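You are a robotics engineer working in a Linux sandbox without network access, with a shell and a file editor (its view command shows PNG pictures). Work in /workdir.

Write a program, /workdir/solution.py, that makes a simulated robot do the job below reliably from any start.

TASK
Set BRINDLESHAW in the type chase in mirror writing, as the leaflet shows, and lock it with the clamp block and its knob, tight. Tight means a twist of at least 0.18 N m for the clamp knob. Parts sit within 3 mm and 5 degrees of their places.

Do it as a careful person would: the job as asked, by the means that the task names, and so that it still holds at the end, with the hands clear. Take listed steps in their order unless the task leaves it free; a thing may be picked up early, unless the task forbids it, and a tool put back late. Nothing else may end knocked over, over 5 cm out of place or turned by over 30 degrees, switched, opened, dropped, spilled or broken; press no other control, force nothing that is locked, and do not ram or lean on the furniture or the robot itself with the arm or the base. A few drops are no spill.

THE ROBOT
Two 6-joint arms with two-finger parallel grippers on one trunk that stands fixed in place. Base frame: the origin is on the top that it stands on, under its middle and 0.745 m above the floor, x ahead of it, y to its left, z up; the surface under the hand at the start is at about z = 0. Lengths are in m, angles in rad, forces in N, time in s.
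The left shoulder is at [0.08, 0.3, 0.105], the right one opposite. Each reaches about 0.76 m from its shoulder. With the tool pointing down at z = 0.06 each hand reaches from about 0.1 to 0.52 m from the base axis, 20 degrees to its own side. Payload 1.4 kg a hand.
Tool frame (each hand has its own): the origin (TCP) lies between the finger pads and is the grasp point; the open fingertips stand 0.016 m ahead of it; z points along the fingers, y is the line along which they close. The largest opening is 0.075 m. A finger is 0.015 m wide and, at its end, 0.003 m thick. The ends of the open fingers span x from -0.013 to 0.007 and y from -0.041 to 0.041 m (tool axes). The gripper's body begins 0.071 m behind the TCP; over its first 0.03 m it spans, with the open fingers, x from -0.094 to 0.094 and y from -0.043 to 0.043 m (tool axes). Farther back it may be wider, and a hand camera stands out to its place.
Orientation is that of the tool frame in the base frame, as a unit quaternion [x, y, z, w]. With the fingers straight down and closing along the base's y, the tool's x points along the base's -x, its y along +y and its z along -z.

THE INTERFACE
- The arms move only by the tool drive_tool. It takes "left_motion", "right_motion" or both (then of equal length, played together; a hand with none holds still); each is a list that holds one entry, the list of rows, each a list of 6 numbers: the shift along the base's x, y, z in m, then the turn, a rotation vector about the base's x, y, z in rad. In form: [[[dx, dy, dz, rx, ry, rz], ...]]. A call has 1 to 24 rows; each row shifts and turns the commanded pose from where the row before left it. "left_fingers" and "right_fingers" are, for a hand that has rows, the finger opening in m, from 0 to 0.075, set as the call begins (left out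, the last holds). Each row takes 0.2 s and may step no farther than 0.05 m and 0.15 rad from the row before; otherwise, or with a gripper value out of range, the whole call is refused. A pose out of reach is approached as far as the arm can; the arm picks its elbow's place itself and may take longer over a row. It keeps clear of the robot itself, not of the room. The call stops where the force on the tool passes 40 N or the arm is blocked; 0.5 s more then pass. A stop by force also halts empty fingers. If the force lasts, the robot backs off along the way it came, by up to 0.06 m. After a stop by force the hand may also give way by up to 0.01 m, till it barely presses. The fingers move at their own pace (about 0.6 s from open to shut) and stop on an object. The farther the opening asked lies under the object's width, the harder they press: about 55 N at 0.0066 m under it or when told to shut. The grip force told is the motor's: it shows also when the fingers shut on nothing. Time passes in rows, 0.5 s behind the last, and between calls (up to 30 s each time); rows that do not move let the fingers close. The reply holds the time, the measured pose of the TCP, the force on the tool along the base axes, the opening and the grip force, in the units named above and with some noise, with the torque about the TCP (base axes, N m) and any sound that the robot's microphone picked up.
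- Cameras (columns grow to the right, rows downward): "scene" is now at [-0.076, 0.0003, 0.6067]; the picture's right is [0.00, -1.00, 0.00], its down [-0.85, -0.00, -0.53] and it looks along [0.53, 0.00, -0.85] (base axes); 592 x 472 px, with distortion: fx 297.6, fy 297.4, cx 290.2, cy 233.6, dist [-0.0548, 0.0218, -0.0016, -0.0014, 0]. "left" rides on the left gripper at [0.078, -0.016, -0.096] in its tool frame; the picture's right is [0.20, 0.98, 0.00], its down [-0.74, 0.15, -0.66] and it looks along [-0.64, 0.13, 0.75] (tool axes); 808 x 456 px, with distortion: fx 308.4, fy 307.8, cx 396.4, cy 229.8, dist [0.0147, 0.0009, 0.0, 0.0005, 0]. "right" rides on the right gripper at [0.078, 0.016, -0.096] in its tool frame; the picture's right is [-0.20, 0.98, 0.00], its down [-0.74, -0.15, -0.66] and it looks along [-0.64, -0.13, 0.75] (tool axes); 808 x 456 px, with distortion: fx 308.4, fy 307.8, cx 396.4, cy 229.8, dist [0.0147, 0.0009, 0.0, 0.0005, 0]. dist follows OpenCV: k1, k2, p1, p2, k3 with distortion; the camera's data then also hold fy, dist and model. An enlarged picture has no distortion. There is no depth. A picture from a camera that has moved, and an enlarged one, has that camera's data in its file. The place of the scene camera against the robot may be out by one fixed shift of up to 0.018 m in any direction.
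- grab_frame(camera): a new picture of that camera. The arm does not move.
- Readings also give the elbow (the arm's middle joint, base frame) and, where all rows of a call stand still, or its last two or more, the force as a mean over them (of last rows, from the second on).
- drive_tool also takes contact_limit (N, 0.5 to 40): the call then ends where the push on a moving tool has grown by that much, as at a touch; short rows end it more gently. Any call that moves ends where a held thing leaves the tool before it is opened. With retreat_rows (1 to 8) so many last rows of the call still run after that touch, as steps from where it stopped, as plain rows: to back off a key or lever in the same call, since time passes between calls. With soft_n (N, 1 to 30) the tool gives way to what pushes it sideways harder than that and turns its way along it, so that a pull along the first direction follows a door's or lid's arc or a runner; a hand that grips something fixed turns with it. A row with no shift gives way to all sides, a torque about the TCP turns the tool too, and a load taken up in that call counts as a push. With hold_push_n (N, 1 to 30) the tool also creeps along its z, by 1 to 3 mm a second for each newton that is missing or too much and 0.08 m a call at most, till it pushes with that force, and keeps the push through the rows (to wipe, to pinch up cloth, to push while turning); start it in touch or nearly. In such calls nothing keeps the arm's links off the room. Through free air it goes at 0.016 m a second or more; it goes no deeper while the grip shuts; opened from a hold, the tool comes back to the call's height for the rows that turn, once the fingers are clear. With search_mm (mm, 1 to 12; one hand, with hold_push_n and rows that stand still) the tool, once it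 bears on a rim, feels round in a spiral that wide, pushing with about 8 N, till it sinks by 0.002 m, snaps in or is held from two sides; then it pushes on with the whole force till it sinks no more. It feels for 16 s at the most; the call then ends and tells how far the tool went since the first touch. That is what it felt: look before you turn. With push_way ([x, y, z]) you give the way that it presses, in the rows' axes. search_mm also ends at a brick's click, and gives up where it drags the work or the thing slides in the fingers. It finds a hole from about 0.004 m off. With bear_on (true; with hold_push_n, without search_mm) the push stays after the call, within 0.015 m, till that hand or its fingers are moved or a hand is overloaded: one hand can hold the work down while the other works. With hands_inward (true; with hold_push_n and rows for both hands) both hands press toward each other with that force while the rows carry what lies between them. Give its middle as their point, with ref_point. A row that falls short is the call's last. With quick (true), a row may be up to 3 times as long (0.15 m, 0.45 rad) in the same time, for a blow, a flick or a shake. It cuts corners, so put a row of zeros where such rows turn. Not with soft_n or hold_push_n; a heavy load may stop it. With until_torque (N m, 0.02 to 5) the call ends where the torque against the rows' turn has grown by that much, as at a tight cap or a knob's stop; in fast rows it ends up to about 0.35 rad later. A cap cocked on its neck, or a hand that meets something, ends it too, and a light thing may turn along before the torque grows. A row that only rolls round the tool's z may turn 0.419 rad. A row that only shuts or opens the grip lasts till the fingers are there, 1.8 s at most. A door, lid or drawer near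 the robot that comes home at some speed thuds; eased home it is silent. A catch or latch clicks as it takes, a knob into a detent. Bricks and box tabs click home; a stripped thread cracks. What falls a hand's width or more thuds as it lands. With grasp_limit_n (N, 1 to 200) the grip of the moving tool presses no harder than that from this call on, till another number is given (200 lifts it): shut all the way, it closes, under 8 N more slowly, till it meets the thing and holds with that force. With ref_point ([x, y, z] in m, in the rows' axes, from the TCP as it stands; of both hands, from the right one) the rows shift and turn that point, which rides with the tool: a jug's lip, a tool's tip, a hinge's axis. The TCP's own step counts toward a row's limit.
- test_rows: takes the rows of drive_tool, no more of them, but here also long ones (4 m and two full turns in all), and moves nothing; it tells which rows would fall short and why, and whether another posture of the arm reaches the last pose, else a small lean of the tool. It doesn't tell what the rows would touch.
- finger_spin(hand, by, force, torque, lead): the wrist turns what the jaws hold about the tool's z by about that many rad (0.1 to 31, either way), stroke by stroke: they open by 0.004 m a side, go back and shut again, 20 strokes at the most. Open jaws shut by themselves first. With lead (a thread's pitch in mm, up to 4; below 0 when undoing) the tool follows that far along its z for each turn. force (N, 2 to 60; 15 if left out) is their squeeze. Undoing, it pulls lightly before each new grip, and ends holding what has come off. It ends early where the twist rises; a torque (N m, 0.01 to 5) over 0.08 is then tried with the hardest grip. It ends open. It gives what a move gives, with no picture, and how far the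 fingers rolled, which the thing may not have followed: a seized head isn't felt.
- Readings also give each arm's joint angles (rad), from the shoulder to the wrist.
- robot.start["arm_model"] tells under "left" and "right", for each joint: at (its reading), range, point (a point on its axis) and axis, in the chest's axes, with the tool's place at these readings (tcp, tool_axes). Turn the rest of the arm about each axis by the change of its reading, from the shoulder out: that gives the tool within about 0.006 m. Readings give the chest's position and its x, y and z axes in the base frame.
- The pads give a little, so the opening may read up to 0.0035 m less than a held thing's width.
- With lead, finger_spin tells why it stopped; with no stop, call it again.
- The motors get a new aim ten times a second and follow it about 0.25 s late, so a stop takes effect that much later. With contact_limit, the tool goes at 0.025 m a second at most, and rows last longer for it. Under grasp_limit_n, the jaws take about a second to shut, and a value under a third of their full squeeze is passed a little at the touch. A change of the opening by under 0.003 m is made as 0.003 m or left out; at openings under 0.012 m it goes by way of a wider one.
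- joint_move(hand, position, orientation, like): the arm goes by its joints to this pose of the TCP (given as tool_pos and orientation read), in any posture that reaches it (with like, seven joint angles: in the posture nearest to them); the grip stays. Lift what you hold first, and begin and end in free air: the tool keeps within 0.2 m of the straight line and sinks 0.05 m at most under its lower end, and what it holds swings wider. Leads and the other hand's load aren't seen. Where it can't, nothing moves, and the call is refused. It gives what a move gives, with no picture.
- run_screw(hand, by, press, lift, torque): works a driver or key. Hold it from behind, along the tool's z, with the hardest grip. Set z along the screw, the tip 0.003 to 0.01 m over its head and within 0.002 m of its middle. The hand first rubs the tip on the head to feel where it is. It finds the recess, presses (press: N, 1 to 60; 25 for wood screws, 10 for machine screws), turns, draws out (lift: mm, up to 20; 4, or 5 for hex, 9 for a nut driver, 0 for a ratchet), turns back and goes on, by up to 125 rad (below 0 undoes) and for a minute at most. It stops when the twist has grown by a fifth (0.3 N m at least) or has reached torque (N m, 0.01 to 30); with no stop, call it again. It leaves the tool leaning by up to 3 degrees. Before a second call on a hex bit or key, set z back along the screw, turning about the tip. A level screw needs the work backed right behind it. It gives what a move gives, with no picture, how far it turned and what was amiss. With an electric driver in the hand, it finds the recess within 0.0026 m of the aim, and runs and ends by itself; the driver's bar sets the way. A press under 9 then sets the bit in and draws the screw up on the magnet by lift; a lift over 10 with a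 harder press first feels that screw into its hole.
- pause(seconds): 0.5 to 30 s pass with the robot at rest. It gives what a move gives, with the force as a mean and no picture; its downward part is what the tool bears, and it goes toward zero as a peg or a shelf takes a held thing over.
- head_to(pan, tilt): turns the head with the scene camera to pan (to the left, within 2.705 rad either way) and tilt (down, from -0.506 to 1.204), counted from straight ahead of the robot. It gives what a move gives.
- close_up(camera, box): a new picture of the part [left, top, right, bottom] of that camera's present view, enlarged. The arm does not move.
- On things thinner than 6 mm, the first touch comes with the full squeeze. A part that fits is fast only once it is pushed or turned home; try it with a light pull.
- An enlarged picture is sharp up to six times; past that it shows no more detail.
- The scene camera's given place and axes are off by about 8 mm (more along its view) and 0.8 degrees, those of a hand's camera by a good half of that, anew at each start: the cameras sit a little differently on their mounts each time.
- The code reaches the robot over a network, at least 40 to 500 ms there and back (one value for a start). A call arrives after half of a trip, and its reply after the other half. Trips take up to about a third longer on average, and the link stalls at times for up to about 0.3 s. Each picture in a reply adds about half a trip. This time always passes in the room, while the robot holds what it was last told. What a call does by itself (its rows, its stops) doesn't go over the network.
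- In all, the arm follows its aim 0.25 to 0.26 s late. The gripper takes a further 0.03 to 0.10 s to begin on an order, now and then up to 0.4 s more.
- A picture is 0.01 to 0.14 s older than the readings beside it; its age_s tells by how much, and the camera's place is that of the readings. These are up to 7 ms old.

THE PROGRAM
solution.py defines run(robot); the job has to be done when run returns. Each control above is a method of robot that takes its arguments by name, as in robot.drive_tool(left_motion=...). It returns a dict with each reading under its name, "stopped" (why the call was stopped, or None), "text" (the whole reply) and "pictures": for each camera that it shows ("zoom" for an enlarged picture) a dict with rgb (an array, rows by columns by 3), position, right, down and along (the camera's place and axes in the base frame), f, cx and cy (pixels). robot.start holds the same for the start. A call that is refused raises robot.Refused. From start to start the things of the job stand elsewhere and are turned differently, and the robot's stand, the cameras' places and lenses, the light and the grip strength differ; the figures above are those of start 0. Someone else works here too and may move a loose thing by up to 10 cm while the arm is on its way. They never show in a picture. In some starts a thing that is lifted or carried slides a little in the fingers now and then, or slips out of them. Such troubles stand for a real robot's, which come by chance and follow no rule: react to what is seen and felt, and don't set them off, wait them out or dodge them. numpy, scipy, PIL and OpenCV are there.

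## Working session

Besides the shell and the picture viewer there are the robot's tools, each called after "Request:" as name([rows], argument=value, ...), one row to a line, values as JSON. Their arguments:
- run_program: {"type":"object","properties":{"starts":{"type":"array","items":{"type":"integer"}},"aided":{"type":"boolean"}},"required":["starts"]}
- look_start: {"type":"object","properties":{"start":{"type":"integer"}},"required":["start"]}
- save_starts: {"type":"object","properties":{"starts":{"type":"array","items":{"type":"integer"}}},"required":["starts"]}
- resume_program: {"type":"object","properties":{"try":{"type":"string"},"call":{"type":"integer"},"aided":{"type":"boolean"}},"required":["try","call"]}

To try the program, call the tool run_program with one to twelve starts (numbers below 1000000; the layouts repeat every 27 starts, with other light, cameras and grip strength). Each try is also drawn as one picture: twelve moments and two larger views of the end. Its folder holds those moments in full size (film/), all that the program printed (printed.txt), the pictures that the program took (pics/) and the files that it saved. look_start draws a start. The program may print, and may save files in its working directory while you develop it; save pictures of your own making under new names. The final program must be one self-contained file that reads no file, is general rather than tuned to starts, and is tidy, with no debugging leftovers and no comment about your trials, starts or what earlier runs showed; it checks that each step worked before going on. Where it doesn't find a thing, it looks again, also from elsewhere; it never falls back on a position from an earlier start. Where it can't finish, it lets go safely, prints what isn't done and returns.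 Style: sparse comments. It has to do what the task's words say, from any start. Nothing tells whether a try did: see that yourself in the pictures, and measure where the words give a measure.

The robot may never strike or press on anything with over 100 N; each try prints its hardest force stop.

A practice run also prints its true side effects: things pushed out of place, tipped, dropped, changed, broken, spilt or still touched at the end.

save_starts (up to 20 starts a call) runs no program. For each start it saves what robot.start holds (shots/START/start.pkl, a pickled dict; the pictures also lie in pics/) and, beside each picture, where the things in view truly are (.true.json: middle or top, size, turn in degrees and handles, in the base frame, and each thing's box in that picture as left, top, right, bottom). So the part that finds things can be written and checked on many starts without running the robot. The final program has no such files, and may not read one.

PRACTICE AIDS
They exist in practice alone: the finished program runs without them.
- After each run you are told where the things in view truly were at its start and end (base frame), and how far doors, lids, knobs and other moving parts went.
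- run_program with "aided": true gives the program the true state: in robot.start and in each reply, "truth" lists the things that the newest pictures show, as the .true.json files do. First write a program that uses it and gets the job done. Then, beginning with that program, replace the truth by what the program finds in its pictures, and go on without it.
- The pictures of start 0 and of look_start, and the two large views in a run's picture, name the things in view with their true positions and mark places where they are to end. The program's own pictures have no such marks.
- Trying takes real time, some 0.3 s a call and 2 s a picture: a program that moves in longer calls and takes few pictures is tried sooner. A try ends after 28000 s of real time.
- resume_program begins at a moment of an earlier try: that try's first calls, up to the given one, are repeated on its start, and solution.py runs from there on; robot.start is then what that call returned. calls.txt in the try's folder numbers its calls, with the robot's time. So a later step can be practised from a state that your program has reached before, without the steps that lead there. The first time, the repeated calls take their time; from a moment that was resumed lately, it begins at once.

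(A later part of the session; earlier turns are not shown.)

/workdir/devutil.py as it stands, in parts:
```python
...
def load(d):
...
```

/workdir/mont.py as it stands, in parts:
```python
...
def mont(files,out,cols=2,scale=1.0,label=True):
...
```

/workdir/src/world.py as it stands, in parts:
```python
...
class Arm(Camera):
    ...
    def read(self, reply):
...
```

```bash
cd /workdir && cat src/plan.py src/devlog.py
```

```text
GRIP_LOW = 11.9 * MM
CARRY = 0.054
FINGER_SIDE = np.vstack([np.linspace(a, b, 25) for a, b in (((7, 0, -8), (7, 0, 16)), ((7, 0, 16), (-5.3, 0, 16)),
                                                             ((-5.3, 0, 16), (-25, 0, -8)))]) * MM
# Turn about the part's z, lean about the closing line, and how little that way of holding is liked.
SETTING_GRIPS = ((0, 0, 0), (0, -0.18, 0.1), (0, 0.2, 0.3), (0, -0.35, 0.3), (math.pi, -0.35, 0.6), (math.pi, -0.2, 1.2))
KNOB_LEANS = (0, -0.3, 0.3)
MOVING_GRIPS = tuple((turn, lean, 0.3 + abs(lean)) for turn in np.arange(4) * math.pi / 2 for lean in (0, -0.35, 0.3))


def finger_reach(t, top):
    """The fingers' lowest point in a part's frame, and from where to where along x they reach below top."""
    p = apply(t, FINGER_SIDE)
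    low = p[p[:, 2] < max(top, p[:, 2].min() + MM)]
    return p[:, 2].min(), low[:, 0].min(), low[:, 0].max()


@lru_cache(None)
def grasp(name, turn, lean, setting):
    """The tool in a part's frame. For setting, the fingers keep clear of the part's neighbour in the row."""
    t = pose(r=rot((0, 0, turn * setting)) @ rot((math.pi, 0, 0)) @ rot((0, lean, 0)))
    low = KNOB_NECK if name == "knob" else GRIP_LOW if setting else 9 * MM
    t[2, 3] = low - finger_reach(t, 0)[0]
    _, back, front = finger_reach(t, min(size_of(name)[2], SHOULDER))
    if name != "knob" or lean:
        t[0, 3] = -(back + front) / 2
    if name != "knob" and setting:
        t[0, 3] = min(t[0, 3], size_of(name)[0] / 2 - front - 1.3 * MM)
    return t if setting else pose(r=(0, 0, turn)) @ t


def grips(name, setting):
    if name == "knob":
        table = [(turn, lean, abs(lean)) for turn in np.arange(12) * math.pi / 6 for lean in KNOB_LEANS]
    else:
        table = SETTING_GRIPS if setting else [g for g in MOVING_GRIPS if name != "block" or abs(math.sin(g[0])) < 0.5]
    return [(grasp(name, turn, lean, setting), cost) for turn, lean, cost in table]


def width_in(name, g):
    return 2 * KNOB_R if name == "knob" else np.abs(g[:2, 1]) @ size_of(name)[:2]


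def cheapest(ways):
    return sorted(ways, key=lambda way: way[0])


def carried(t):
    return lift(max(CARRY - t[2, 3], 0.035)) @ t


def perch(hand, heading, radius=0.2, z=0.155):
    a = SIDE[hand] * heading
    return pose((0.06 + radius * math.cos(a), 0.3 * SIDE[hand] + radius * math.sin(a), z),
                rot((0, 0, a)) @ rot((0, math.pi, 0)))


class Planner(Sight):
    """Chooses grips, places and ways that the arms can take without touching anything."""
    MARGIN = 0.012

    def other(self, arm):
        return self.arms[arm is self.arms[0]]

    def fixtures(self):
        return MAST + (card_solids(self.world["card"]) if "card" in self.world else [])

    def clearance(self, arm, q, opening, solids):
        own = arm.solids(q, opening)
        return min(distance(points_of(own[1:]), solids), distance(points_of(own[6:]), own[:3]) + 0.004)

    def rest(self, arm):
        """Joints at which an arm is out of the other's way."""
        choices = [arm.joints(perch(arm.name, heading)) for heading in (0.9, 1.3, 0.5, 0.1)]
        return next((q for q in choices if self.clearance(arm, q, 0.04, self.fixtures()) > 0.03), choices[-1])

    def strain(self, arm, t):
        """How near a tool pose takes an arm to its limits: 0 with room to spare, None beyond them."""
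        q = arm.joints(t)
        room = min((q - Q_LOW).min(), (Q_HIGH - q).min(), (q[2] - 0.45) / 2)
        return None if room < 0.06 else max(0.25 - room, 0) * 4 + max(0.8 - q[2], 0) * 5

    def effort(self, arm, t, g, solids, opening):
        """The cost of holding a part at t by the grip g and of lifting it from there, or None if it cannot be done."""
        tools = [t @ g, carried(t) @ g]
        strains = [self.strain(arm, tool) for tool in tools]
        if None in strains:
            return None
        room = min(self.clearance(arm, arm.joints(tool), opening, solids) for tool in tools)
        return None if room < self.MARGIN - 0.004 else max(strains) + 40 * max(0.03 - room, 0)

    def surroundings(self, arm):
        other = self.other(arm)
        return self.fixtures() + other.solids(self.rest(other), 0.04)

    def can_reach(self, arm, t, room):
        return self.strain(arm, t) is not None and self.clearance(arm, arm.joints(t), 0.075, self.surroundings(arm)) > room

    def neighbours(self, name):
        things = {**self.world.things(), **self.parts_in_row()}
        return [s for other, t in things.items() if other != name for s in solids_of(other, t)]

    def crowding(self, arm, name, g):
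        """A cost for open fingers that would come down on or near other things."""
        tool, width = self.world[name] @ g, width_in(name, g)
        tips = [apply(tool, FINGER_SIDE + (0, s * (width / 2 + y), 0)) for s in (1, -1) for y in (0.003, 0.01, 0.017)]
        roots = points_of(arm.solids(arm.joints(tool), width + 0.016)[-3:-1])
        return 1000 * max(0.0015 - distance(np.vstack([*tips, roots]), self.neighbours(name)), 0)

    def ways_to_hold(self, name, t, setting):
        """(cost, arm, grip) for all that can take a part at t, the cheapest first."""
        found = []
        for arm in self.arms:
            solids = self.surroundings(arm)
            for g, cost in grips(name, setting):
                effort = self.effort(arm, t, g, solids, width_in(name, g) + 0.016)
                if effort is not None:
                    found.append((cost + effort, arm, g))
        return cheapest(found)

    def arc(self, arm, at, g):
        """(cost, first, last): the headings between which an arm can best turn the knob at a place, clockwise."""
        solids, step, best = self.surroundings(arm), math.pi / 18, None
        efforts = [self.effort(arm, pose(at, (0, 0, -k * step)), g, solids, 0.045) for k in range(36)]
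        for k in range(36):
            span = list(takewhile(lambda effort: effort is not None, (efforts[(k + j) % 36] for j in range(14))))
            for n in range(4, len(span) + 1):
                way = max(span[:n]) + 2.5 / (n - 1), -k * step, -(k + n - 1) * step
                best = min(best or way, way)
        return best

    def spots(self, name, near):
        """Free places on the top, the nearest to a point first."""
        hull = cv2.convexHull(np.float32([t[:2, 3] for t in self.world.things().values()] + self.clutter + [(0.06, 0.3), (0.06, -0.3)]))
        solids = self.neighbours(name) + MAST + [(pose((0.06, y, 0)), (-0.06, -0.11, 0), (0.06, 0.11, 0.1)) for y in (-0.3, 0.3)]
        grid = np.stack(np.meshgrid(np.arange(-0.1, 0.5, 0.02), np.arange(-0.6, 0.61, 0.02)), -1).reshape(-1, 2)
        room = 0.03 + size_of(name)[0] / 2
        for xy in grid[np.argsort(np.linalg.norm(grid - near, axis=1))]:
            if (cv2.pointPolygonTest(hull, tuple(map(float, xy)), True) > 0.01
                    and distance(np.array([(*xy, 0.01)]), solids) > room
                    and all(np.linalg.norm(xy - at) > room for at in self.clutter)):
                yield xy

    def relay(self, name, arm, g, onward, near):
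        """(cost, pose) of a place where an arm can put a part down for one of the onward ways to take it up."""
        solids = {a: self.surroundings(a) for a in self.arms}
        opening, best = width_in(name, g) + 0.016, None
        for count, xy in enumerate(self.spots(name, near)):
            for yaw in np.arange(12) * math.pi / 6:
                t = pose((*xy, 0), (0, 0, yaw))
                if self.strain(arm, t @ g) is None:
                    continue
                for cost, taker, h in onward:
                    if self.strain(taker, t @ h) is None or best and cost > best[0]:
                        continue
                    efforts = self.effort(arm, t, g, solids[arm], opening), self.effort(taker, t, h, solids[taker], opening)
                    if None not in efforts:
                        total = cost + sum(efforts) + np.linalg.norm(xy - near)
                        best = min(best or (total, t), (total, t), key=lambda b: b[0])
            if best and (best[0] < onward[0][0] + 0.35 or count > 30):
                break
        return best

    def path(self, arm, a, b):
        """Joint steps from a to b on which the tool does not sag."""
        ends = [forward(arm.name, q + arm.error) for q in (a, b)]
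        steps = []
        for s in np.linspace(0, 1, int(np.abs(b - a).max() / 0.07) + 2)[1:]:
            q = a + s * (b - a)
            t = forward(arm.name, q + arm.error)
            level = inverse(arm.name, lift(max(ends[0][2, 3] + s * (ends[1] - ends[0])[2, 3] - t[2, 3], 0)) @ t)
            if np.abs(level - arm.error - q).max() < 0.5:
                q = np.clip(level - arm.error, np.minimum(Q_LOW + 0.02, q), np.maximum(Q_HIGH - 0.02, q))
            steps.append(q)
        return steps

    def route(self, arm, goal):
        """Joint steps to the goal: straight if that is free, otherwise by two trees that grow from both ends."""
        solids = self.fixtures() + self.other(arm).solids()
        opening = max(arm.opening, 0.045)
        need = min(0.025, *(self.clearance(arm, q, opening, solids) - 0.002 for q in (arm.q, goal)))

        def free_steps(a, b):
            return list(takewhile(lambda q: self.clearance(arm, q, opening, solids) > need, self.path(arm, a, b)))

        def joined(a, b):
            return len(free_steps(a, b)) == len(self.path(arm, a, b))
        rng, ways = np.random.default_rng(0), [[[arm.q]], [[goal]]]
        stops = [arm.q, goal] if joined(arm.q, goal) else None
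        for k in range(300):
            if stops:
                break
            q = inverse(arm.name, perch(arm.name, 0, rng.uniform(0.12, 0.33), rng.uniform(0.075, 0.16)))
            q[0] = rng.uniform(min(arm.q[0], goal[0]) - 0.6, max(arm.q[0], goal[0]) + 0.6)
            q[5] = rng.uniform(-1.9, 1.9)
            if (q < Q_LOW + 0.06).any() or (q > Q_HIGH - 0.06).any():
                continue
            ends = []
            for tree in ways[::1 - 2 * (k % 2)]:
                way = min(tree, key=lambda way: np.linalg.norm((way[-1] - q) * (1, 1, 1, 1, 1, 0.4)))
                steps = free_steps(way[-1], q)
                if not steps:
                    break
                tree.append(way + steps[-1:])
                ends.append(tree[-1])
                if len(ends) == 2 and np.abs(steps[-1] - q).max() < 1e-3:
                    first, second = ends[::1 - 2 * (k % 2)]
                    stops = first + second[-2::-1]
                q = steps[-1]
        if not stops:
            raise Trouble(f"no free way for the {arm.name} arm")
        steps, k = [], 0
        while k < len(stops) - 1:
            j = next(j for j in range(len(stops) - 1, k, -1) if j == k + 1 or joined(stops[k], stops[j]))
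            steps, k = steps + self.path(arm, stops[k], stops[j]), j
        note("route", arm.name, len(stops) - 2, len(steps), round(need, 3))
        return steps


import pickle as _pickle, time as _time
np.set_printoptions(precision=4, suppress=True, linewidth=170)


class _Logged:
    """Development only: records every call and reply."""
    def __init__(self, robot):
        self._r = robot
        self.start = robot.start
        self.Refused = robot.Refused
        self._f = open("log.pkl", "wb")
        self.n = 0
        self.truth = {}
        self._put("start", {}, robot.start)

    def _put(self, name, args, r):
        for t in r.get("truth") or []:
            self.truth[t["name"]] = t
        lite = {k: v for k, v in r.items() if k != "pictures"}
        lite["pictures"] = {c: {k: v for k, v in p.items() if k != "rgb"} for c, p in (r.get("pictures") or {}).items()}
        _pickle.dump((self.n, name, args, lite), self._f)
        self._f.flush()

    def note(self, tag, **kw):
        _pickle.dump((self.n, "note", dict(tag=tag, **kw), {}), self._f)
        self._f.flush()

    def __getattr__(self, name):
        fn = getattr(self._r, name)
        def call(**kw):
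            r = fn(**kw)
            self.n += 1
            self._put(name, kw, r)
            return r
        return call


_run = run


def run(robot):
    t0 = _time.time()
    lg = _Logged(robot)
    globals()["LOG"] = lg
    try:
        _run(lg)
    except Exception as e:
        import traceback
        traceback.print_exc(file=_notes)
        _notes.flush()
        print("CRASH", repr(e)[:200])
    finally:
        print("real seconds", round(_time.time() - t0), "cpu", round(_time.process_time()), "calls", lg.n, "troubles at", _troubles)


U = np.array([1e3, 1e3, 1e3, 57.3, 57.3, 57.3])
_notes = open("notes.txt", "w")


_troubles = []


def note(*a):
    if a[0] == "TROUBLE":
        _troubles.append(LOG.n)
    print(LOG.n, *[np.array2string(np.asarray(v), precision=1, floatmode="fixed") if isinstance(v, (np.ndarray, list)) else v for v in a], file=_notes, flush=True)


def show(tag, views, model, t):
    for k, v in enumerate(views):
        im = np.ascontiguousarray(v.rgb[:, :, ::-1].astype(np.uint8))
        if v.hidden is not None:
            cv2.drawContours(im, cv2.findContours((v.hidden > 0.5).astype(np.uint8), cv2.RETR_LIST, cv2.CHAIN_APPROX_SIMPLE)[0], -1, (255, 0, 255), 1)
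        e = model(apply(inv(t), v.eye[:3, 3]))
        for u in v.project(apply(t, e[:, :3])):
            if abs(u).max() < 3000:
                cv2.circle(im, tuple(np.round(u * 8).astype(int).tolist()), 10, (0, 255, 0), -1, cv2.LINE_AA, 3)
        cv2.imwrite(f"fit_{LOG.n:04d}_{tag}_{k}.jpg", im)


def _short(n):
    n = n.split()
    return n[1].upper() if n[0] == "letter" else n[0] if n[-1] == "tray" else {"leaflet": "card"}.get(n[-1], n[-1])


def true_pose(name):
    for n, t in LOG.truth.items():
        if _short(n) == name:
            return pose((*t["centre"][:2], t["foot_top_z"][0]), (0, 0, math.radians(t["yaw"])))


def check(camera, name, w):
    t = true_pose(name)
    if t is not None:
        d = difference(t, w[name], np.zeros(3)) * U
        note("   truth", name, d[[0, 1, 2, 5]], "WRONG" if np.abs(d[:2]).max() > 45 or (abs(d[5]) > 10 and name != "knob") else "")


def state():
    return str([(t["yaw"], t["centre"]) for n, t in LOG.truth.items() if "knob" in n or "chase" in n])


def devend(job):
    if "chase" in job.world:
        job.head.turn(math.atan2(job.world["chase"][1, 3], job.world["chase"][0, 3]))
        job.look(job.head)
```

```bash
cd /workdir && cat src/job.py
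```

```text
WORD = "BRINDLESHAW"
PARTS = (*WORD, "block", "knob")
TIGHT = 0.4
KNOB_RUN = 2 * math.pi * (STUD_TOP - FLOOR - BLOCK[2]) / PITCH
# Heading from the shoulder, roll of the hand and distance from the shoulder.
LOOKOUTS = ((0.9, 0, 0.2), (0.1, 0, 0.2), (-0.7, 0, 0.2), (0.9, -1.5, 0.32), (0.9, 1.5, 0.2), (1.7, 1.5, 0.32),
            (0.9, 0, 0.32), (-0.7, 1.5, 0.2), (-1.4, 0, 0.2), (1.7, 0, 0.2))


def place_of(name):
    """Where a part belongs, in the frame of the chase. The word starts at the end that is away from the stud."""
    if name == "block":
        return pose((STUD_X - HOLE_X, 0, FLOOR))
    if name == "knob":
        return pose((STUD_X, 0, FLOOR + BLOCK[2]))
    k = WORD.index(name)
    play = (1.0 + 0.15 * k) * MM
    return pose((CHANNEL_END - play - sum(WIDTH[c] for c in WORD[:k]) - WIDTH[name] / 2, 0, FLOOR))


def unturned(g):
    return pose(r=(0, 0, -yaw_of(g))) @ g


def turning(at, g, first, last):
    """Tool poses that turn a knob about its axis from one heading to another."""
    return [pose(at, (0, 0, yaw)) @ g for yaw in np.linspace(first, last, int(abs(first - last) / 0.11) + 2)]


class Job(Planner):
    def __init__(self, robot):
        super().__init__(robot)
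        self.tried, self.misjudged, self.turned = Counter(), Counter(), 0.0

    def go(self, arm, q, fingers=None):
        arm.reset_aim()
        steps = self.route(arm, q)
        arm.move(steps[:-1] + [q + arm.lead(q - arm.q)] * 2, fingers=fingers)

    def travel(self, arm, t, fingers=None):
        self.park(self.other(arm))
        self.go(arm, arm.joints(t), fingers)

    def park(self, arm):
        q = self.rest(arm)
        if np.abs(q - arm.q).max() > 0.1:
            self.go(arm, q)

    def tour(self, arm, lookouts):
        """Takes an arm to each of the lookouts that it can get to."""
        for heading, roll, radius in lookouts:
            t = perch(arm.name, heading, radius) @ pose(r=(0, 0, roll * SIDE[arm.name]))
            if self.can_reach(arm, t, 0.025):
                try:
                    self.travel(arm, t, None if arm.holds else 0.075)
                except Trouble:
                    continue
                yield arm

    def viewpoints(self):
        """Moves the head and the arms from one place to look from to the next."""
        for arm in sorted(self.arms, key=lambda arm: -np.abs(arm.q - self.rest(arm)).max()):
            if not arm.holds:
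                arm.grip(0.075)
                yield arm
        for pans, lookouts in (((0, 0.8, -0.8), ()), ((-0.8, 0, 0.8, 1.7, -1.7), LOOKOUTS[:3]), ((-0.8, 0, 0.8), LOOKOUTS[3:])):
            for pan in pans:
                self.head.turn(pan)
                yield self.head
            for arm in self.arms:
                for _ in self.tour(arm, lookouts):
                    yield arm
                    self.head.turn(SIDE[arm.name] * 0.8)
                    yield self.head
                self.park(arm)

    def missing(self, names):
        return set(names) - set(self.world.things()) - set(self.row) - {arm.holds for arm in self.arms}

    def search(self, *names):
        cameras = self.viewpoints()
        while self.missing(names):
            camera = next(cameras, None)
            if not camera:
                raise NotFound("not found: " + ", ".join(sorted(self.missing(names))))
            self.scan(camera, self.missing(EVERYTHING))

    def survey(self):
        for arm in self.arms:
            arm.calibrate()
        for pan in (0, 0.8, -0.8, -1.7, -2.6, 1.7, 2.6):
            if abs(pan) < 1 or "card" not in self.world:
                self.head.turn(pan)
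                self.scan(self.head, self.missing(EVERYTHING) | {"card"})
        for arm in self.arms:
            for _ in self.tour(arm, LOOKOUTS[:3]):
                if not arm.calibrated:
                    arm.calibrate()
                self.scan(arm, EVERYTHING - {"card"})
            self.park(arm)
        for pan in (-0.8, 0, 0.8):
            self.head.turn(pan)
            self.scan(self.head, self.missing(EVERYTHING) | {"card", "chase"})
            self.map_clutter(self.look(self.head))
        self.search("chase", *PARTS)

    def map_clutter(self, view):
        g = Ground(view, 0.008, 0.015)
        warm = g.tint((1, 0, -1))
        for i, j in np.argwhere(g.seen & (warm > g.usual(warm) + 0.09)):
            xy = g.low + g.step * np.array([j, i])
            if any(apart(pose((*xy, 0)), t) < 0.12 for t in self.world.things().values()):
                self.clutter.append(xy)

    def spot_again(self, arm, name):
        """Looks at a thing from close by, and forgets where it was if it is not in view."""
        w = self.world
        at = apply(w[name], (0, 0, 0.015))
        if name == "chase":
            seen = self.follow(name, [self.look(arm, apply(arm.tool, (0, 0, 0.03)), 0.05), self.look(arm)], 0.005)
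        elif name in WIDTH:
            view = self.look(arm, at, 0.045)
            seen = name in self.read_letters(view, at, 0.04, set(WIDTH))
            if not seen and not any(apart(w[name], t) < 0.012 for other, t in w.things().items() if other not in (name, "chase")):
                seen = self.follow(name, [view])
        else:
            seen = self.follow(name, [self.look(arm, at, 0.045)])
        if not seen and name not in self.scan(arm, {name}):
            w.forget(name)
            raise Trouble(f"{name} is not where it was")

    def goal(self, name):
        return self.world["chase"] @ place_of(name)

    def ways_to_set(self, name):
        """(cost, arm, grip) for all that can put a part in its place, the cheapest first."""
        if name != "knob":
            return self.ways_to_hold(name, self.goal(name), True)
        arcs = [(arm, lean, self.arc(arm, self.goal(name)[:3, 3], grasp(name, 0, lean, True)))
                for arm in self.arms for lean in KNOB_LEANS]
        return cheapest((arc[0] + abs(lean) + 0.1 * (k % 3 > 0), arm, grasp(name, k * math.pi / 6, lean, True))
                        for arm, lean, arc in arcs if arc for k in range(12))

    def ranked(self, name, ways):
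        return cheapest((cost + self.crowding(arm, name, g) + 0.3 * self.tried[name, arm, g.tobytes()], arm, g)
                        for cost, arm, g in ways)

    def choose(self, name):
        """The arm and the grip with which to take a part up: one that can set it, or else one to pass it on."""
        here = self.world[name]
        ways = self.ranked(name, [(cost + effort, arm, g) for cost, arm, g in self.ways_to_set(name)
                                  if (effort := self.effort(arm, here, g, self.surroundings(arm), 0.04)) is not None])
        if ways and ways[0][0] < 2.5:
            note("direct", name, ways[0][1].name, round(ways[0][0], 2), rotvec(ways[0][2]))
            return ways[0][1:]
        firsts = self.ranked(name, self.ways_to_hold(name, here, False))
        for cost, arm, g in firsts[:6]:
            relay = self.relay_for(name, arm, g)
            if relay and not (ways and ways[0][0] < cost + relay[0] + 1):
                note("relay", name, arm.name, round(cost, 2), rotvec(g), round(relay[0], 2), relay[1][:2, 3] * 1e3)
                return arm, g
        if ways or firsts:
            return (ways or firsts)[0][1:]
        raise Trouble(f"no arm can take {name}")

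    def relay_for(self, name, arm, g):
        onward = self.ways_to_set(name)[:4]
        return self.relay(name, arm, g, onward, self.goal(name)[:2, 3]) if onward else None

    def reach(self, arm, name, g):
        """Brings the open fingers around a part, looking at it on the way."""
        w = self.world
        planned = w[name]

        def wanted():
            return w[name] @ pose(r=(0, 0, yaw_of(planned) - yaw_of(w[name]))) @ g if name == "knob" else w[name] @ g
        self.travel(arm, carried(planned) @ g, fingers=width_in(name, g) + 0.024)
        self.spot_again(arm, name)
        if apart(planned, w[name]) > 0.03 or self.effort(arm, wanted() @ inv(g), g, self.surroundings(arm), 0.04) is None:
            raise Trouble(f"{name} lies elsewhere")
        above = lift(size_of(name)[2] + 0.005 - finger_reach(g, 0)[0])
        for _ in range(3):
            arm.settle(above @ wanted(), tries=2)
            if not self.follow(name, [self.look(arm, apply(w[name], (0, 0, 0.015)), 0.03)]):
                raise Trouble(f"{name} is not under the hand")
            if apart(wanted(), arm.tool) < 0.9 * MM:
                break
        arm.line(wanted())
        note("at grasp", difference(wanted(), arm.tool, np.zeros(3)) * U)

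    def pick(self, name):
        w = self.world
        arm, g = self.choose(name)
        self.tried[name, arm, g.tobytes()] += 1
        self.reach(arm, name, g)
        width = width_in(name, g)
        arm.grip(max(width - 0.008, 0), 5)
        note("gripped", arm.opening, arm.squeeze)
        if abs(arm.opening - width) > 0.004 or arm.squeeze < 15:
            raise Trouble(f"{name} is not between the fingers")
        t = w[name]
        w.forget(name)
        arm.holds, arm.in_hand = name, inv(arm.tool) @ t
        arm.in_hand[1, 3] -= apply(arm.in_hand, (0, 0, 0.015))[1]
        arm.line(carried(t) @ inv(t) @ arm.tool, 0.012)
        self.check_held(arm)

    def look_at_held(self, arm):
        return self.look(arm, apply(arm.tool @ arm.in_hand, (0, 0, 0.012)), 0.03 + 0.02 * (arm.holds == "block"))

    def check_held(self, arm, view=None):
        if arm.squeeze < 10 or not self.sight_held(arm, view or self.look_at_held(arm)):
            raise Trouble(f"{arm.holds} is not seen in the hand")

    def release(self, arm, level):
        """Lets go of a part that stands on a level, and lifts the hand off it."""
        arm.relax()
        name, t = arm.holds, arm.tool @ arm.in_hand
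        arm.grip(arm.opening + 0.01)
        arm.holds, self.facing[name] = None, yaw_of(t)
        self.world.put(name, pose((*t[:2, 3], level), (0, 0, yaw_of(t))), standing(0.002, 0.03))
        arm.line(lift(0.004) @ carried(t) @ inv(t) @ arm.tool, 0.01)

    def set_down(self, arm):
        """Puts the held part on a free place, from where it can be taken another way."""
        name, g = arm.holds, inv(arm.in_hand)
        for _ in range(4):
            relay = "chase" in self.world and self.relay_for(name, arm, g) or self.relay(name, arm, g, [(0, arm, g)], arm.tool[:2, 3])
            if not relay:
                raise Trouble(f"no place to put {name} down")
            t = relay[1]
            self.travel(arm, carried(t) @ g)
            view = self.look(arm, t[:3, 3], 0.06)
            self.hide_held(view)
            if max(self.wood_around(view, t, radius) for radius in (0.012, 0.025, 0.035)) < 0.15:
                break
            self.clutter.append(t[:2, 3])
        self.sight_held(arm, self.look_at_held(arm))
        arm.line(lift(0.01) @ t @ inv(arm.in_hand), 0.01)
        arm.line(lift(-0.002) @ t @ inv(arm.in_hand), 0.004)
        self.release(arm, 0)
        self.spot_again(arm, name)

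    def held_in_chase(self, arm, down=False):
        """Looks at the chase and at the held part, and tells where the part is in the chase's frame."""
        views = [self.look(arm, apply(arm.tool, (0, 0, 0.02)), 0.045), self.look(arm)]
        if down:
            self.sight_held(arm, views[0], (1,))
        else:
            self.check_held(arm, views[0])
        if not self.follow("chase", views):
            raise Trouble("the chase is not under the hand")
        note("IN CHASE", (self.felt_in_chase(arm) - place_of(arm.holds)[:3, 3]) * 1e3, arm.force)
        return self.felt_in_chase(arm)

    def tool_for(self, arm, t):
        return self.world["chase"] @ t @ inv(arm.in_hand)

    def felt_in_chase(self, arm):
        return (inv(self.world["chase"]) @ arm.tool @ arm.in_hand)[:3, 3]

    def hover(self, arm, t, tolerance):
        """Holds the part still at t in the chase's frame, within the tolerances along x and y."""
        for k in range(8):
            arm.settle(self.tool_for(arm, t), min(tolerance), 3)
            if (np.abs(self.held_in_chase(arm) - t[:3, 3])[:2] < np.add(tolerance, 0.1 * MM * k)).all():
                return
        raise Trouble(f"{arm.holds} does not come to rest over its place")

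    def approach(self, arm, t):
        self.travel(arm, self.tool_for(arm, carried(t)))
        self.spot_again(arm, "chase")
        self.check_held(arm)
        if not self.can_set(arm) or apart(self.tool_for(arm, t), arm.tool) > 0.03:
            raise Trouble(f"{arm.holds} cannot be set from here")

    def set_letter(self, arm):
        name = arm.holds
        free = min([place_of(name)[0, 3] - 2 * MM] + [t[0, 3] - (WIDTH[c] + WIDTH[name]) / 2 for c, t in self.row.items()])
        self.approach(arm, pose((free, 0, FLOOR)))
        for gap in (4 * MM, 6 * MM, 9 * MM, 12 * MM):
            back = pose((free - gap, 0, FLOOR))
            self.hover(arm, lift(0.015) @ back, (2 * MM, 0.9 * MM))
            arm.line(self.tool_for(arm, lift(MM) @ back))
            if self.felt_in_chase(arm)[2] < FLOOR + 0.0055:
                break
            arm.line(lift(0.012) @ arm.tool)
        else:
            raise Trouble(f"{name} does not go into the chase")
        # A held letter is judged a little off, by an amount that goes with the arm and the way round of the grip.
        manner = arm, arm.in_hand[0, 0] > 0
        self.slide(arm, pose((-self.misjudged[manner], 0, 0)) @ place_of(name))
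        felt = self.felt_in_chase(arm)[0] + self.misjudged[manner]
        self.leave_in_chase(arm)
        self.misjudged[manner] += 0.6 * np.clip((inv(self.world["chase"]) @ self.world[name])[0, 3] - felt, -3 * MM, 3 * MM)
        note("misjudged", round(self.misjudged[manner] * 1e3, 1))

    def slide(self, arm, place):
        """Moves the held letter along the chase's floor to a place, pushing the row ahead of it if need be."""
        early, late, most = np.array((-0.7, 0.7, 9) if arm.holds == WORD[-1] else (-2.5, 1.2, 6)) * MM
        ahead, way, looked = MM, 1, False
        for _ in takewhile(lambda _: ahead < most, range(16)):
            short = place[0, 3] - self.felt_in_chase(arm)[0]
            note("slide", round(short * 1e3, 1), round(ahead * 1e3, 1), self.felt_in_chase(arm)[1:] * 1e3 - (0, 12.4), arm.force)
            if not early < short < late:
                if short * way < 0:
                    ahead, way = ahead / 2 - way * MM / 2, -way
                arm.line(self.tool_for(arm, pose((ahead, 0, MM)) @ place), 0.003)
                ahead, looked = ahead + way * 0.8 * MM, False
            elif looked:
                break
            else:
                arm.relax()
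                self.held_in_chase(arm, down=True)
                looked = True

    def leave_in_chase(self, arm):
        """Lets go of a part, and measures from above where it has come to sit."""
        w, name = self.world, arm.holds
        self.release(arm, FLOOR)
        up = lift(0.04) @ arm.tool
        arm.line(up if self.can_reach(arm, up, 0.012) else arm.tool, 0.02, fingers=0.075)
        views = [self.look(arm, apply(w[name], (0, 0, 0.02)), 0.045), self.look(arm)]
        if not (self.follow("chase", views) and self.follow(name, views[:1])):
            w.forget(name)
            raise Trouble(f"{name} is not seen in the chase")

    def set_block(self, arm):
        place = place_of("block")
        self.approach(arm, place)
        # Depth is what the camera judges least well, so further tries go toward it and away from it.
        toward = math.copysign(MM, (inv(self.world["chase"]) @ arm.eye)[0, 3] - place[0, 3])
        for off in (0, 1.6, -1.6, 3.2, -3.2):
            place = pose((off * toward, 0, 0)) @ place_of("block")
            self.hover(arm, lift(STUD_TOP - FLOOR + 0.0045) @ place, (0.6 * MM, 0.5 * MM))
            arm.line(self.tool_for(arm, lift(STUD_TOP - FLOOR - 0.008) @ place), 0.003)
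            if self.felt_in_chase(arm)[2] < STUD_TOP - 0.003:
                break
            arm.line(lift(0.008) @ arm.tool)
        else:
            raise Trouble("the block does not go over the stud")
        arm.line(self.tool_for(arm, lift(-MM) @ place), 0.004)
        note("block down", self.felt_in_chase(arm) * 1e3)
        if self.felt_in_chase(arm)[2] > FLOOR + 0.006:
            raise Trouble("the block does not go down into the chase")
        self.leave_in_chase(arm)

    def knob_arc(self, arm, g):
        return self.arc(arm, self.goal("knob")[:3, 3], unturned(g))

    def set_knob(self, arm):
        """Starts the knob on the stud's thread."""
        _, first, last = self.knob_arc(arm, inv(arm.in_hand))

        def on_stud(height):
            return pose((STUD_X, 0, STUD_TOP + height), (0, 0, first - yaw_of(inv(arm.in_hand)) - yaw_of(self.world["chase"])))
        self.approach(arm, on_stud(0))
        self.hover(arm, on_stud(0.004), (0.5 * MM, 0.5 * MM))
        arm.drive(arm.straight(self.tool_for(arm, on_stud(-0.004)), 0.003))
        at = (lift(-0.002) @ arm.tool @ arm.in_hand)[:3, 3]
        arm.drive(arm.along(turning(at, unturned(inv(arm.in_hand)), first, last)), until_torque=0.35)
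        self.turned = first - last
        self.release(arm, STUD_TOP - PITCH)
        self.world.loosen("knob", [0, 0, 1.5 * MM, 0, 0, 0])

    def tighten(self):
        """Runs the knob down the stud stroke by stroke with a light grip, and then turns it tight with a hard one."""
        w, ways = self.world, self.ways_to_set("knob")
        if not ways:
            raise Trouble("no arm can turn the knob")
        arm, g = ways[0][1], unturned(ways[0][2])
        _, first, last = self.knob_arc(arm, g)
        self.reach(arm, "knob", pose(r=(0, 0, first - yaw_of(w["knob"]))) @ g)

        def sweep(a, b):
            return arm.along(turning(w["knob"][:3, 3], g, a, b))

        def open_and_turn_back(look):
            turn = (first - last) / 2 - math.remainder(yaw_of(arm.tool) - (first + last) / 2, 2 * math.pi)
            self.turned += turn
            w["knob"][2, 3] -= PITCH * turn / (2 * math.pi)
            arm.grip(2 * KNOB_R + 0.014, 2)
            arm.move(sweep(first - turn, first))
            if look:
                w.loosen("knob", [MM, MM, MM / 2, 0, 0, 0.1])
                if not self.follow("knob", [self.look(arm, apply(w["knob"], (0, 0, 0.015)), 0.04)]):
                    raise Trouble("the knob is not on the stud")
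            wanted = pose(w["knob"][:3, 3], (0, 0, first)) @ g
            note("knob", w["knob"][:3, 3] * 1e3, "miss", difference(wanted, arm.tool, np.zeros(3)) * U)
            if np.linalg.norm((wanted - arm.tool)[:3, 3]) > 2.5 * MM:
                arm.line(wanted)

        def turns_tight():
            arm.grip(0, 6, grasp_limit_n=200)
            twists = [0.0]
            for yaw in np.arange(first, max(last, first - 0.8), -0.035):
                arm.move(sweep(yaw, yaw - 0.035)[-1:] * 2)
                twists.append(arm.twist)
                note("final", round(yaw - first, 3), arm.force, arm.twist, (arm.aim - arm.q) * 1e3, state())
                twist = np.mean(twists[-3:])
                if twist > TIGHT or len(twists) > 5 and twist < 0.13:
                    break
            return twist > TIGHT

        for stroke in takewhile(lambda _: self.turned < 2 * KNOB_RUN, range(100)):
            arm.grip(0, 6, grasp_limit_n=12)
            stopped = arm.drive(sweep(first, last), until_torque=0.35)
            note("stroke", stroke, bool(stopped), round(self.turned, 1), arm.force, arm.twist, state())
            firm = stopped or self.turned > KNOB_RUN - 2 * math.pi
            open_and_turn_back(firm or stroke % 4 == 0)
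            if firm:
                if turns_tight():
                    arm.relax()
                    arm.grip(2 * KNOB_R + 0.014)
                    arm.drive(arm.straight(lift(0.04) @ arm.tool, 0.01))
                    return
                open_and_turn_back(False)
        raise Trouble("the knob does not get tight")

    def can_set(self, arm):
        name, g = arm.holds, inv(arm.in_hand)
        if name == "knob":
            return abs(g[2, 1]) < 0.1 and self.knob_arc(arm, g) is not None
        low, _, front = finger_reach(g, SHOULDER)
        note("grip low, front", round(low * 1e3, 1), round((size_of(name)[0] / 2 - front) * 1e3, 1))
        return (abs(g[1, 1]) > 0.9 and 9.5 * MM < low < 17 * MM and front < size_of(name)[0] / 2 + 1.2 * MM
                and self.effort(arm, self.goal(name), g, self.surroundings(arm), 0.03) is not None)

    def in_place(self, name, slack):
        """Whether a part sits at its place; the last letter has to leave room for the block."""
        miss = difference(self.goal(name), self.world[name], np.zeros(3))
        if np.linalg.norm(miss[:3]) < 0.015:
            note("SET", name, miss * U)
        if name == "knob":
            return np.linalg.norm(miss[:2]) < 5 * MM and miss[2] > -4 * MM
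        along = (0.9 if name == WORD[-1] else 3.3) * MM + slack
        return (np.abs(miss[[0, 1, 2, 5]]) < (along, 2.5 * MM, 4 * MM, 0.08)).all()

    def recover(self):
        """Opens the hands that hold nothing, and lifts both clear of the work."""
        for arm in self.arms:
            if arm.holds and arm.squeeze < 10:
                self.facing[arm.holds], arm.holds = yaw_of(arm.tool @ arm.in_hand), None
            if not arm.holds:
                arm.grip(min(max(arm.opening + 0.01, 0.035), 0.075), grasp_limit_n=200)
            clear = 0.1 if "block" in self.row else 0.085
            if arm.tool[2, 3] < clear - 0.007:
                arm.drive(arm.straight(lift(clear - arm.tool[2, 3]) @ arm.tool, 0.01))

    def bring(self, name):
        """Takes one step after the other till a part is in its place. Tells what kept it from that, if anything."""
        w, patience, fails, trouble = self.world, 10, 0, "it does not stay in its place"
        for step in takewhile(lambda _: patience > 0, range(30)):
            try:
                self.search("chase", name)
                arm = next((arm for arm in self.arms if arm.holds), None)
                if arm and fails < 2 and self.can_set(arm):
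                    {"block": self.set_block, "knob": self.set_knob}.get(name, self.set_letter)(arm)
                elif arm:
                    self.set_down(arm)
                elif not self.in_place(name, 0.1 * MM * min(step, 6)):
                    fails = 0
                    self.pick(name)
                else:
                    if name == "knob":
                        self.tighten()
                    self.row[name] = pose(((inv(w["chase"]) @ w[name])[0, 3], 0, place_of(name)[2, 3]))
                    w.forget(name)
                    return None
            except Trouble as error:
                note("TROUBLE", str(error))
                trouble, fails, patience = str(error), fails + 1, patience - (4 if isinstance(error, NotFound) else 1)
                self.recover()
        return trouble

    def withdraw(self):
        """Puts down what is still held and takes the hands clear."""
        for arm in self.arms:
            with suppress(Trouble):
                if arm.holds:
                    self.set_down(arm)
            if arm.holds:
                arm.drive(arm.straight(lift(-(arm.tool @ arm.in_hand)[2, 3]) @ arm.tool), contact_limit=10)
                arm.holds = None
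            self.recover()
        for arm in self.arms:
            with suppress(Trouble):
                self.park(arm)


def run(robot):
    job = Job(robot)
    try:
        job.survey()
    except Trouble:
        job.recover()
    for k, name in enumerate(PARTS):
        trouble = job.bring(name)
        if trouble:
            print(f"Not done: {', '.join(PARTS[k:])} ({trouble}).")
            break
    else:
        print(f"{WORD} is set and the knob is tight.")
    job.withdraw()
    devend(job)
```

```bash
cd /workdir && cat an29.py replay.py dev.py mont.py | head -220; ls runs | tail -30; for r in 019_start2 020_start9 020_start13 020_start17; do echo $r; grep -E "TROUBLE|STOPPED" runs/$r/notes.txt | head -5; done
```

```text
exec(open('dev.py').read())
def cases():
    out=[]
    for s in (1,5,7):
        last=None
        for n,name,args,r in load(f'runs/017_start{s}'):
            if r.get('pictures'): last=(list(r['pictures'].values())[0],r.get('truth'))
            if 't' in r: rd=r
            if name=='note' and args['tag']=='view':
                tr=[t for t in last[1] if short(t['name'])==args['letter']]
                out.append(dict(s=s,n=n,pic=last[0],truth=tr[0] if tr else None,read=rd,all=last[1],**args))
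    return out
if __name__=='__main__':
    C=cases()
    for c in C:
        if c['tool'] is None: print(c['s'],c['n'],c['letter'],c['truth'])
    F=[c['pic']['file'] for c in C if c['s']==1 and c['letter'] in 'RILNH' or c['s']==5 and c['letter'] in 'I']
    print(len(F)); mont(F[:20],'v/a.png',4,0.55)
"""Replays a logged run through a solution file. usage: from replay import *; g=loadsol(path); replay(g,dir)"""
import os,sys,pickle,glob,numpy as np
from PIL import Image
class Diverged(BaseException): pass
class Fake:
    class Refused(Exception): pass
    def __init__(s,d,upto=10**9):
        s.d=d; s.calls=[]; s.upto=upto
        import devutil
        s.calls=[c for c in devutil.load(d) if c[1]!='note']
        s.k=0; s.truth={}; s.n=0; s.start=s.full(s.calls[0])
    def full(s,c):
        n,name,a,r=c; r=dict(r)
        for t in r.get('truth') or []: s.truth[t['name']]=t
        pics={}
        for cam,p in r['pictures'].items():
            pics[cam]=dict(p,rgb=p['rgb'])
        r['pictures']=pics
        return r
    def __getattr__(s,name):
        def call(**kw):
            s.k+=1
            if s.k>=len(s.calls) or s.k>s.upto: raise Diverged('end')
            c=s.calls[s.k]
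            if c[1]!=name: raise Diverged(f'{s.k}: {name} vs {c[1]}')
            s.n=c[0]
            return s.full(c)
        return call
def loadsol(path,notes='/dev/null'):
    src=open(path).read().replace('open("notes.txt", "w")',f'open("{notes}", "w")')
    g={'__name__':'sol'}; exec(compile(src,path,'exec'),g)
    g['show']=lambda *a:None
    return g
def replay(g,d,upto=10**9):
    r=Fake(d,upto); g['LOG']=r
    try: g['_run'](r)
    except Diverged as e: print(d,'diverged',e,file=sys.stderr)
    return r
from devutil import *
import time
from mont import mont
for f in 'kin view track models solids find'.split():
    if os.path.exists(f'src/{f}.py'): exec(compile(open(f'src/{f}.py').read(),f'src/{f}.py','exec'))
class Cam:
    def __init__(s,pic):
        u,_,v=np.linalg.svd(np.column_stack([pic['right'],pic['down'],pic['along']])); s.eye=pose(pic['position'],u@v)
def tpose(t): return pose((*t['centre'][:2],t['foot_top_z'][0]),(0,0,math.radians(t['yaw'])))
def short(n):
    n=n.split(); return n[1].upper() if n[0]=='letter' else n[0] if n[-1]=='tray' else n[-1]
def qof(r,h): return np.delete(r[h+'_joint angles'],2)
def mkview(p,card=None,grow=0.025):
    v=View(p,Cam(p)); r=p['read']; S=grown(MAST,0.012)
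    for h in SIDE:
        A=arm_solids(h,qof(r,h),r[h+'_gripper_width'])
        if h==p['cam']:
            v.hidden=finger_mask(v,v.eye@inv(nominal_lens(h)),r[h+'_gripper_width']); A=A[:5]
        S+=grown(A,grow)
    if card is not None: S+=grown(card_solids(card),0.005)
    v.hide(S); return v
def alltruth(d):
    T={}
    for n,name,args,r in load(d):
        for t in r.get('truth') or []: T[short(t['name'])]=tpose(t)
    return T
STARTS=[27,28,29,30,31,32,33,34,35,36,38,39]

def cardof(s):
    d=f'runs/010_start{s}'; F=[]
    for p in shots(d):
        if p['kind']=='scene': F+=spot_card(mkview(p,None,0.012))
    return sorted(F,key=lambda f:-f[0])
import sys, cv2, numpy as np
def mont(files,out,cols=2,scale=1.0,label=True):
    ims=[]
    for f in files:
        im=cv2.imread(f) if isinstance(f,str) else f
        if scale!=1: im=cv2.resize(im,None,fx=scale,fy=scale,interpolation=cv2.INTER_AREA if scale<1 else cv2.INTER_CUBIC)
        if label and isinstance(f,str):
            im=im.copy(); cv2.putText(im,'/'.join(f.split('/')[-3:]).replace('/pics/','/'),(3,12),cv2.FONT_HERSHEY_SIMPLEX,0.4,(0,255,255),1)
        ims.append(im)
    h=max(i.shape[0] for i in ims); w=max(i.shape[1] for i in ims)
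    rows=(len(ims)+cols-1)//cols
    M=np.zeros((rows*h,cols*w,3),np.uint8)
    for k,i in enumerate(ims):
        if i.ndim==2: i=cv2.cvtColor(i,cv2.COLOR_GRAY2BGR)
        M[k//cols*h:k//cols*h+i.shape[0],k%cols*w:k%cols*w+i.shape[1]]=i
    cv2.imwrite(out,M)
if __name__=='__main__':
    mont(sys.argv[4:],sys.argv[1],int(sys.argv[2]),float(sys.argv[3]))
015_start3
016_start0
016_start1
016_start11
016_start12
016_start2
016_start3
016_start4
016_start5
016_start6
016_start7
016_start8
016_start9
017_start1
017_start5
017_start7
018_start1
018_start6
019_start1
019_start2
019_start5
019_start6
020_start13
020_start14
020_start15
020_start16
020_start17
020_start18
020_start6
020_start9
019_start2
574 STOPPED stopped in row 6 (right hand): the held thing left the tool; the commanded pose is now the measured one [  8.2   1.0 -14.3   5.8   6.8   6.1]
574 TROUBLE stopped in row 6 (right hand): the held thing left the tool; the commanded pose is now the measured one
819 TROUBLE not found: A
1064 TROUBLE not found: A
1308 TROUBLE not found: A
020_start9
435 STOPPED stopped in row 7 (right hand): the held thing left the tool; the commanded pose is now the measured one [ -27.5   45.2  -72.7   10.4  -86.8 -590.4]
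435 TROUBLE stopped in row 7 (right hand): the held thing left the tool; the commanded pose is now the measured one
654 TROUBLE not found: S
868 TROUBLE not found: S
1083 TROUBLE not found: S
020_start13
114 STOPPED stopped in row 7 (left hand): the held thing left the tool; the commanded pose is now the measured one [ 540.3 -112.4  125.0 -140.3  326.3 1202.4]
114 TROUBLE stopped in row 7 (left hand): the held thing left the tool; the commanded pose is now the measured one
283 TROUBLE not found: R
452 TROUBLE not found: R
620 TROUBLE not found: R
020_start17
205 TROUBLE N cannot be set from here
264 TROUBLE D lies elsewhere
300 STOPPED stopped in row 6 (left hand): the held thing left the tool; the commanded pose is now the measured one [  6.0 -15.1   2.5  -1.2   2.0   6.0]
300 TROUBLE stopped in row 6 (left hand): the held thing left the tool; the commanded pose is now the measured one
617 TROUBLE not found: D
```

```bash
cd /workdir && cat devutil.py; cat > an42.py <<'E'
exec(open('dev.py').read())
import sys
for d,n0 in (('019_start2',574),('020_start9',435),('020_start13',114),('020_start17',300)):
    F=[]
    for n,name,args,r in load('runs/'+d):
        if n>n0 and r.get('pictures') and len(F)<4:
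            for c,p in r['pictures'].items(): F.append(p['file']); print(d,n,name,args,p['file'])
    mont(F,f'v/f_{d}.png',2,1.0)
E
OMP_NUM_THREADS=1 python3 an42.py
```

```text
import pickle,glob,os,re,sys,cv2,numpy as np
sys.path.insert(0,'/workdir/src')
np.set_printoptions(precision=4, suppress=True, linewidth=170)
def rundir(d):
    if isinstance(d,int): return glob.glob(f'/workdir/runs/{d:03d}_*')[0]
    return d
class Pic(dict):
    def __missing__(self,k):
        if k=='rgb': return cv2.imread(self['file'])[:,:,::-1].copy()
        raise KeyError(k)
def load(d):
    d=rundir(d); L=[]
    with open(d+'/log.pkl','rb') as f:
        while True:
            try: L.append(pickle.load(f))
            except Exception: break
    files=sorted(glob.glob(d+'/pics/*.png'),key=lambda p:int(os.path.basename(p).split('_')[0]))
    rest=[f for f in files if not os.path.basename(f).startswith('000_')]
    k=0
    for n,name,args,r in L:
        for c in list(r.get('pictures',{})):
            r['pictures'][c]=Pic(r['pictures'][c])
            if name=='start': r['pictures'][c]['file']=f'{d}/pics/000_{c}.png'
            elif k<len(rest): r['pictures'][c]['file']=rest[k]; k+=1
    return L
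def shots(d):
    """pictures with the latest readings"""
    out=[]; last=None; truth={}; note=None
    for n,name,args,r in load(d):
        if name=='note': note=args
        if 't' in r: last=r
        for t in r.get('truth') or []: truth[t['name']]=t
        for c,p in r.get('pictures',{}).items():
            p.update(n=n,cam=args.get('camera',c),kind=c,read=last,truth=dict(truth),args=args,note=note); out.append(p)
    return out
019_start2 578 grab_frame {'camera': 'right'} runs/019_start2/pics/629_right.png
019_start2 579 close_up {'camera': 'right', 'box': [303, 71, 808, 356]} runs/019_start2/pics/630_zoom.png
019_start2 580 close_up {'camera': 'right', 'box': [288, 204, 428, 283]} runs/019_start2/pics/631_zoom.png
019_start2 581 close_up {'camera': 'right', 'box': [173, 164, 353, 266]} runs/019_start2/pics/632_zoom.png
020_start9 439 grab_frame {'camera': 'right'} runs/020_start9/pics/482_right.png
020_start9 440 close_up {'camera': 'right', 'box': [236, 0, 808, 322]} runs/020_start9/pics/483_zoom.png
020_start9 441 close_up {'camera': 'right', 'box': [74, 14, 492, 250]} runs/020_start9/pics/484_zoom.png
020_start9 442 close_up {'camera': 'right', 'box': [374, 34, 567, 143]} runs/020_start9/pics/485_zoom.png
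020_start13 118 grab_frame {'camera': 'left'} runs/020_start13/pics/136_left.png
020_start13 119 close_up {'camera': 'left', 'box': [0, 132, 311, 308]} runs/020_start13/pics/137_zoom.png
020_start13 120 close_up {'camera': 'left', 'box': [158, 0, 770, 345]} runs/020_start13/pics/138_zoom.png
020_start13 121 close_up {'camera': 'left', 'box': [121, 181, 256, 257]} runs/020_start13/pics/139_zoom.png
020_start17 304 grab_frame {'camera': 'left'} runs/020_start17/pics/340_left.png
020_start17 305 close_up {'camera': 'left', 'box': [390, 214, 808, 450]} runs/020_start17/pics/341_zoom.png
020_start17 306 close_up {'camera': 'left', 'box': [344, 120, 520, 219]} runs/020_start17/pics/342_zoom.png
020_start17 307 close_up {'camera': 'left', 'box': [170, 161, 342, 258]} runs/020_start17/pics/343_zoom.png
```

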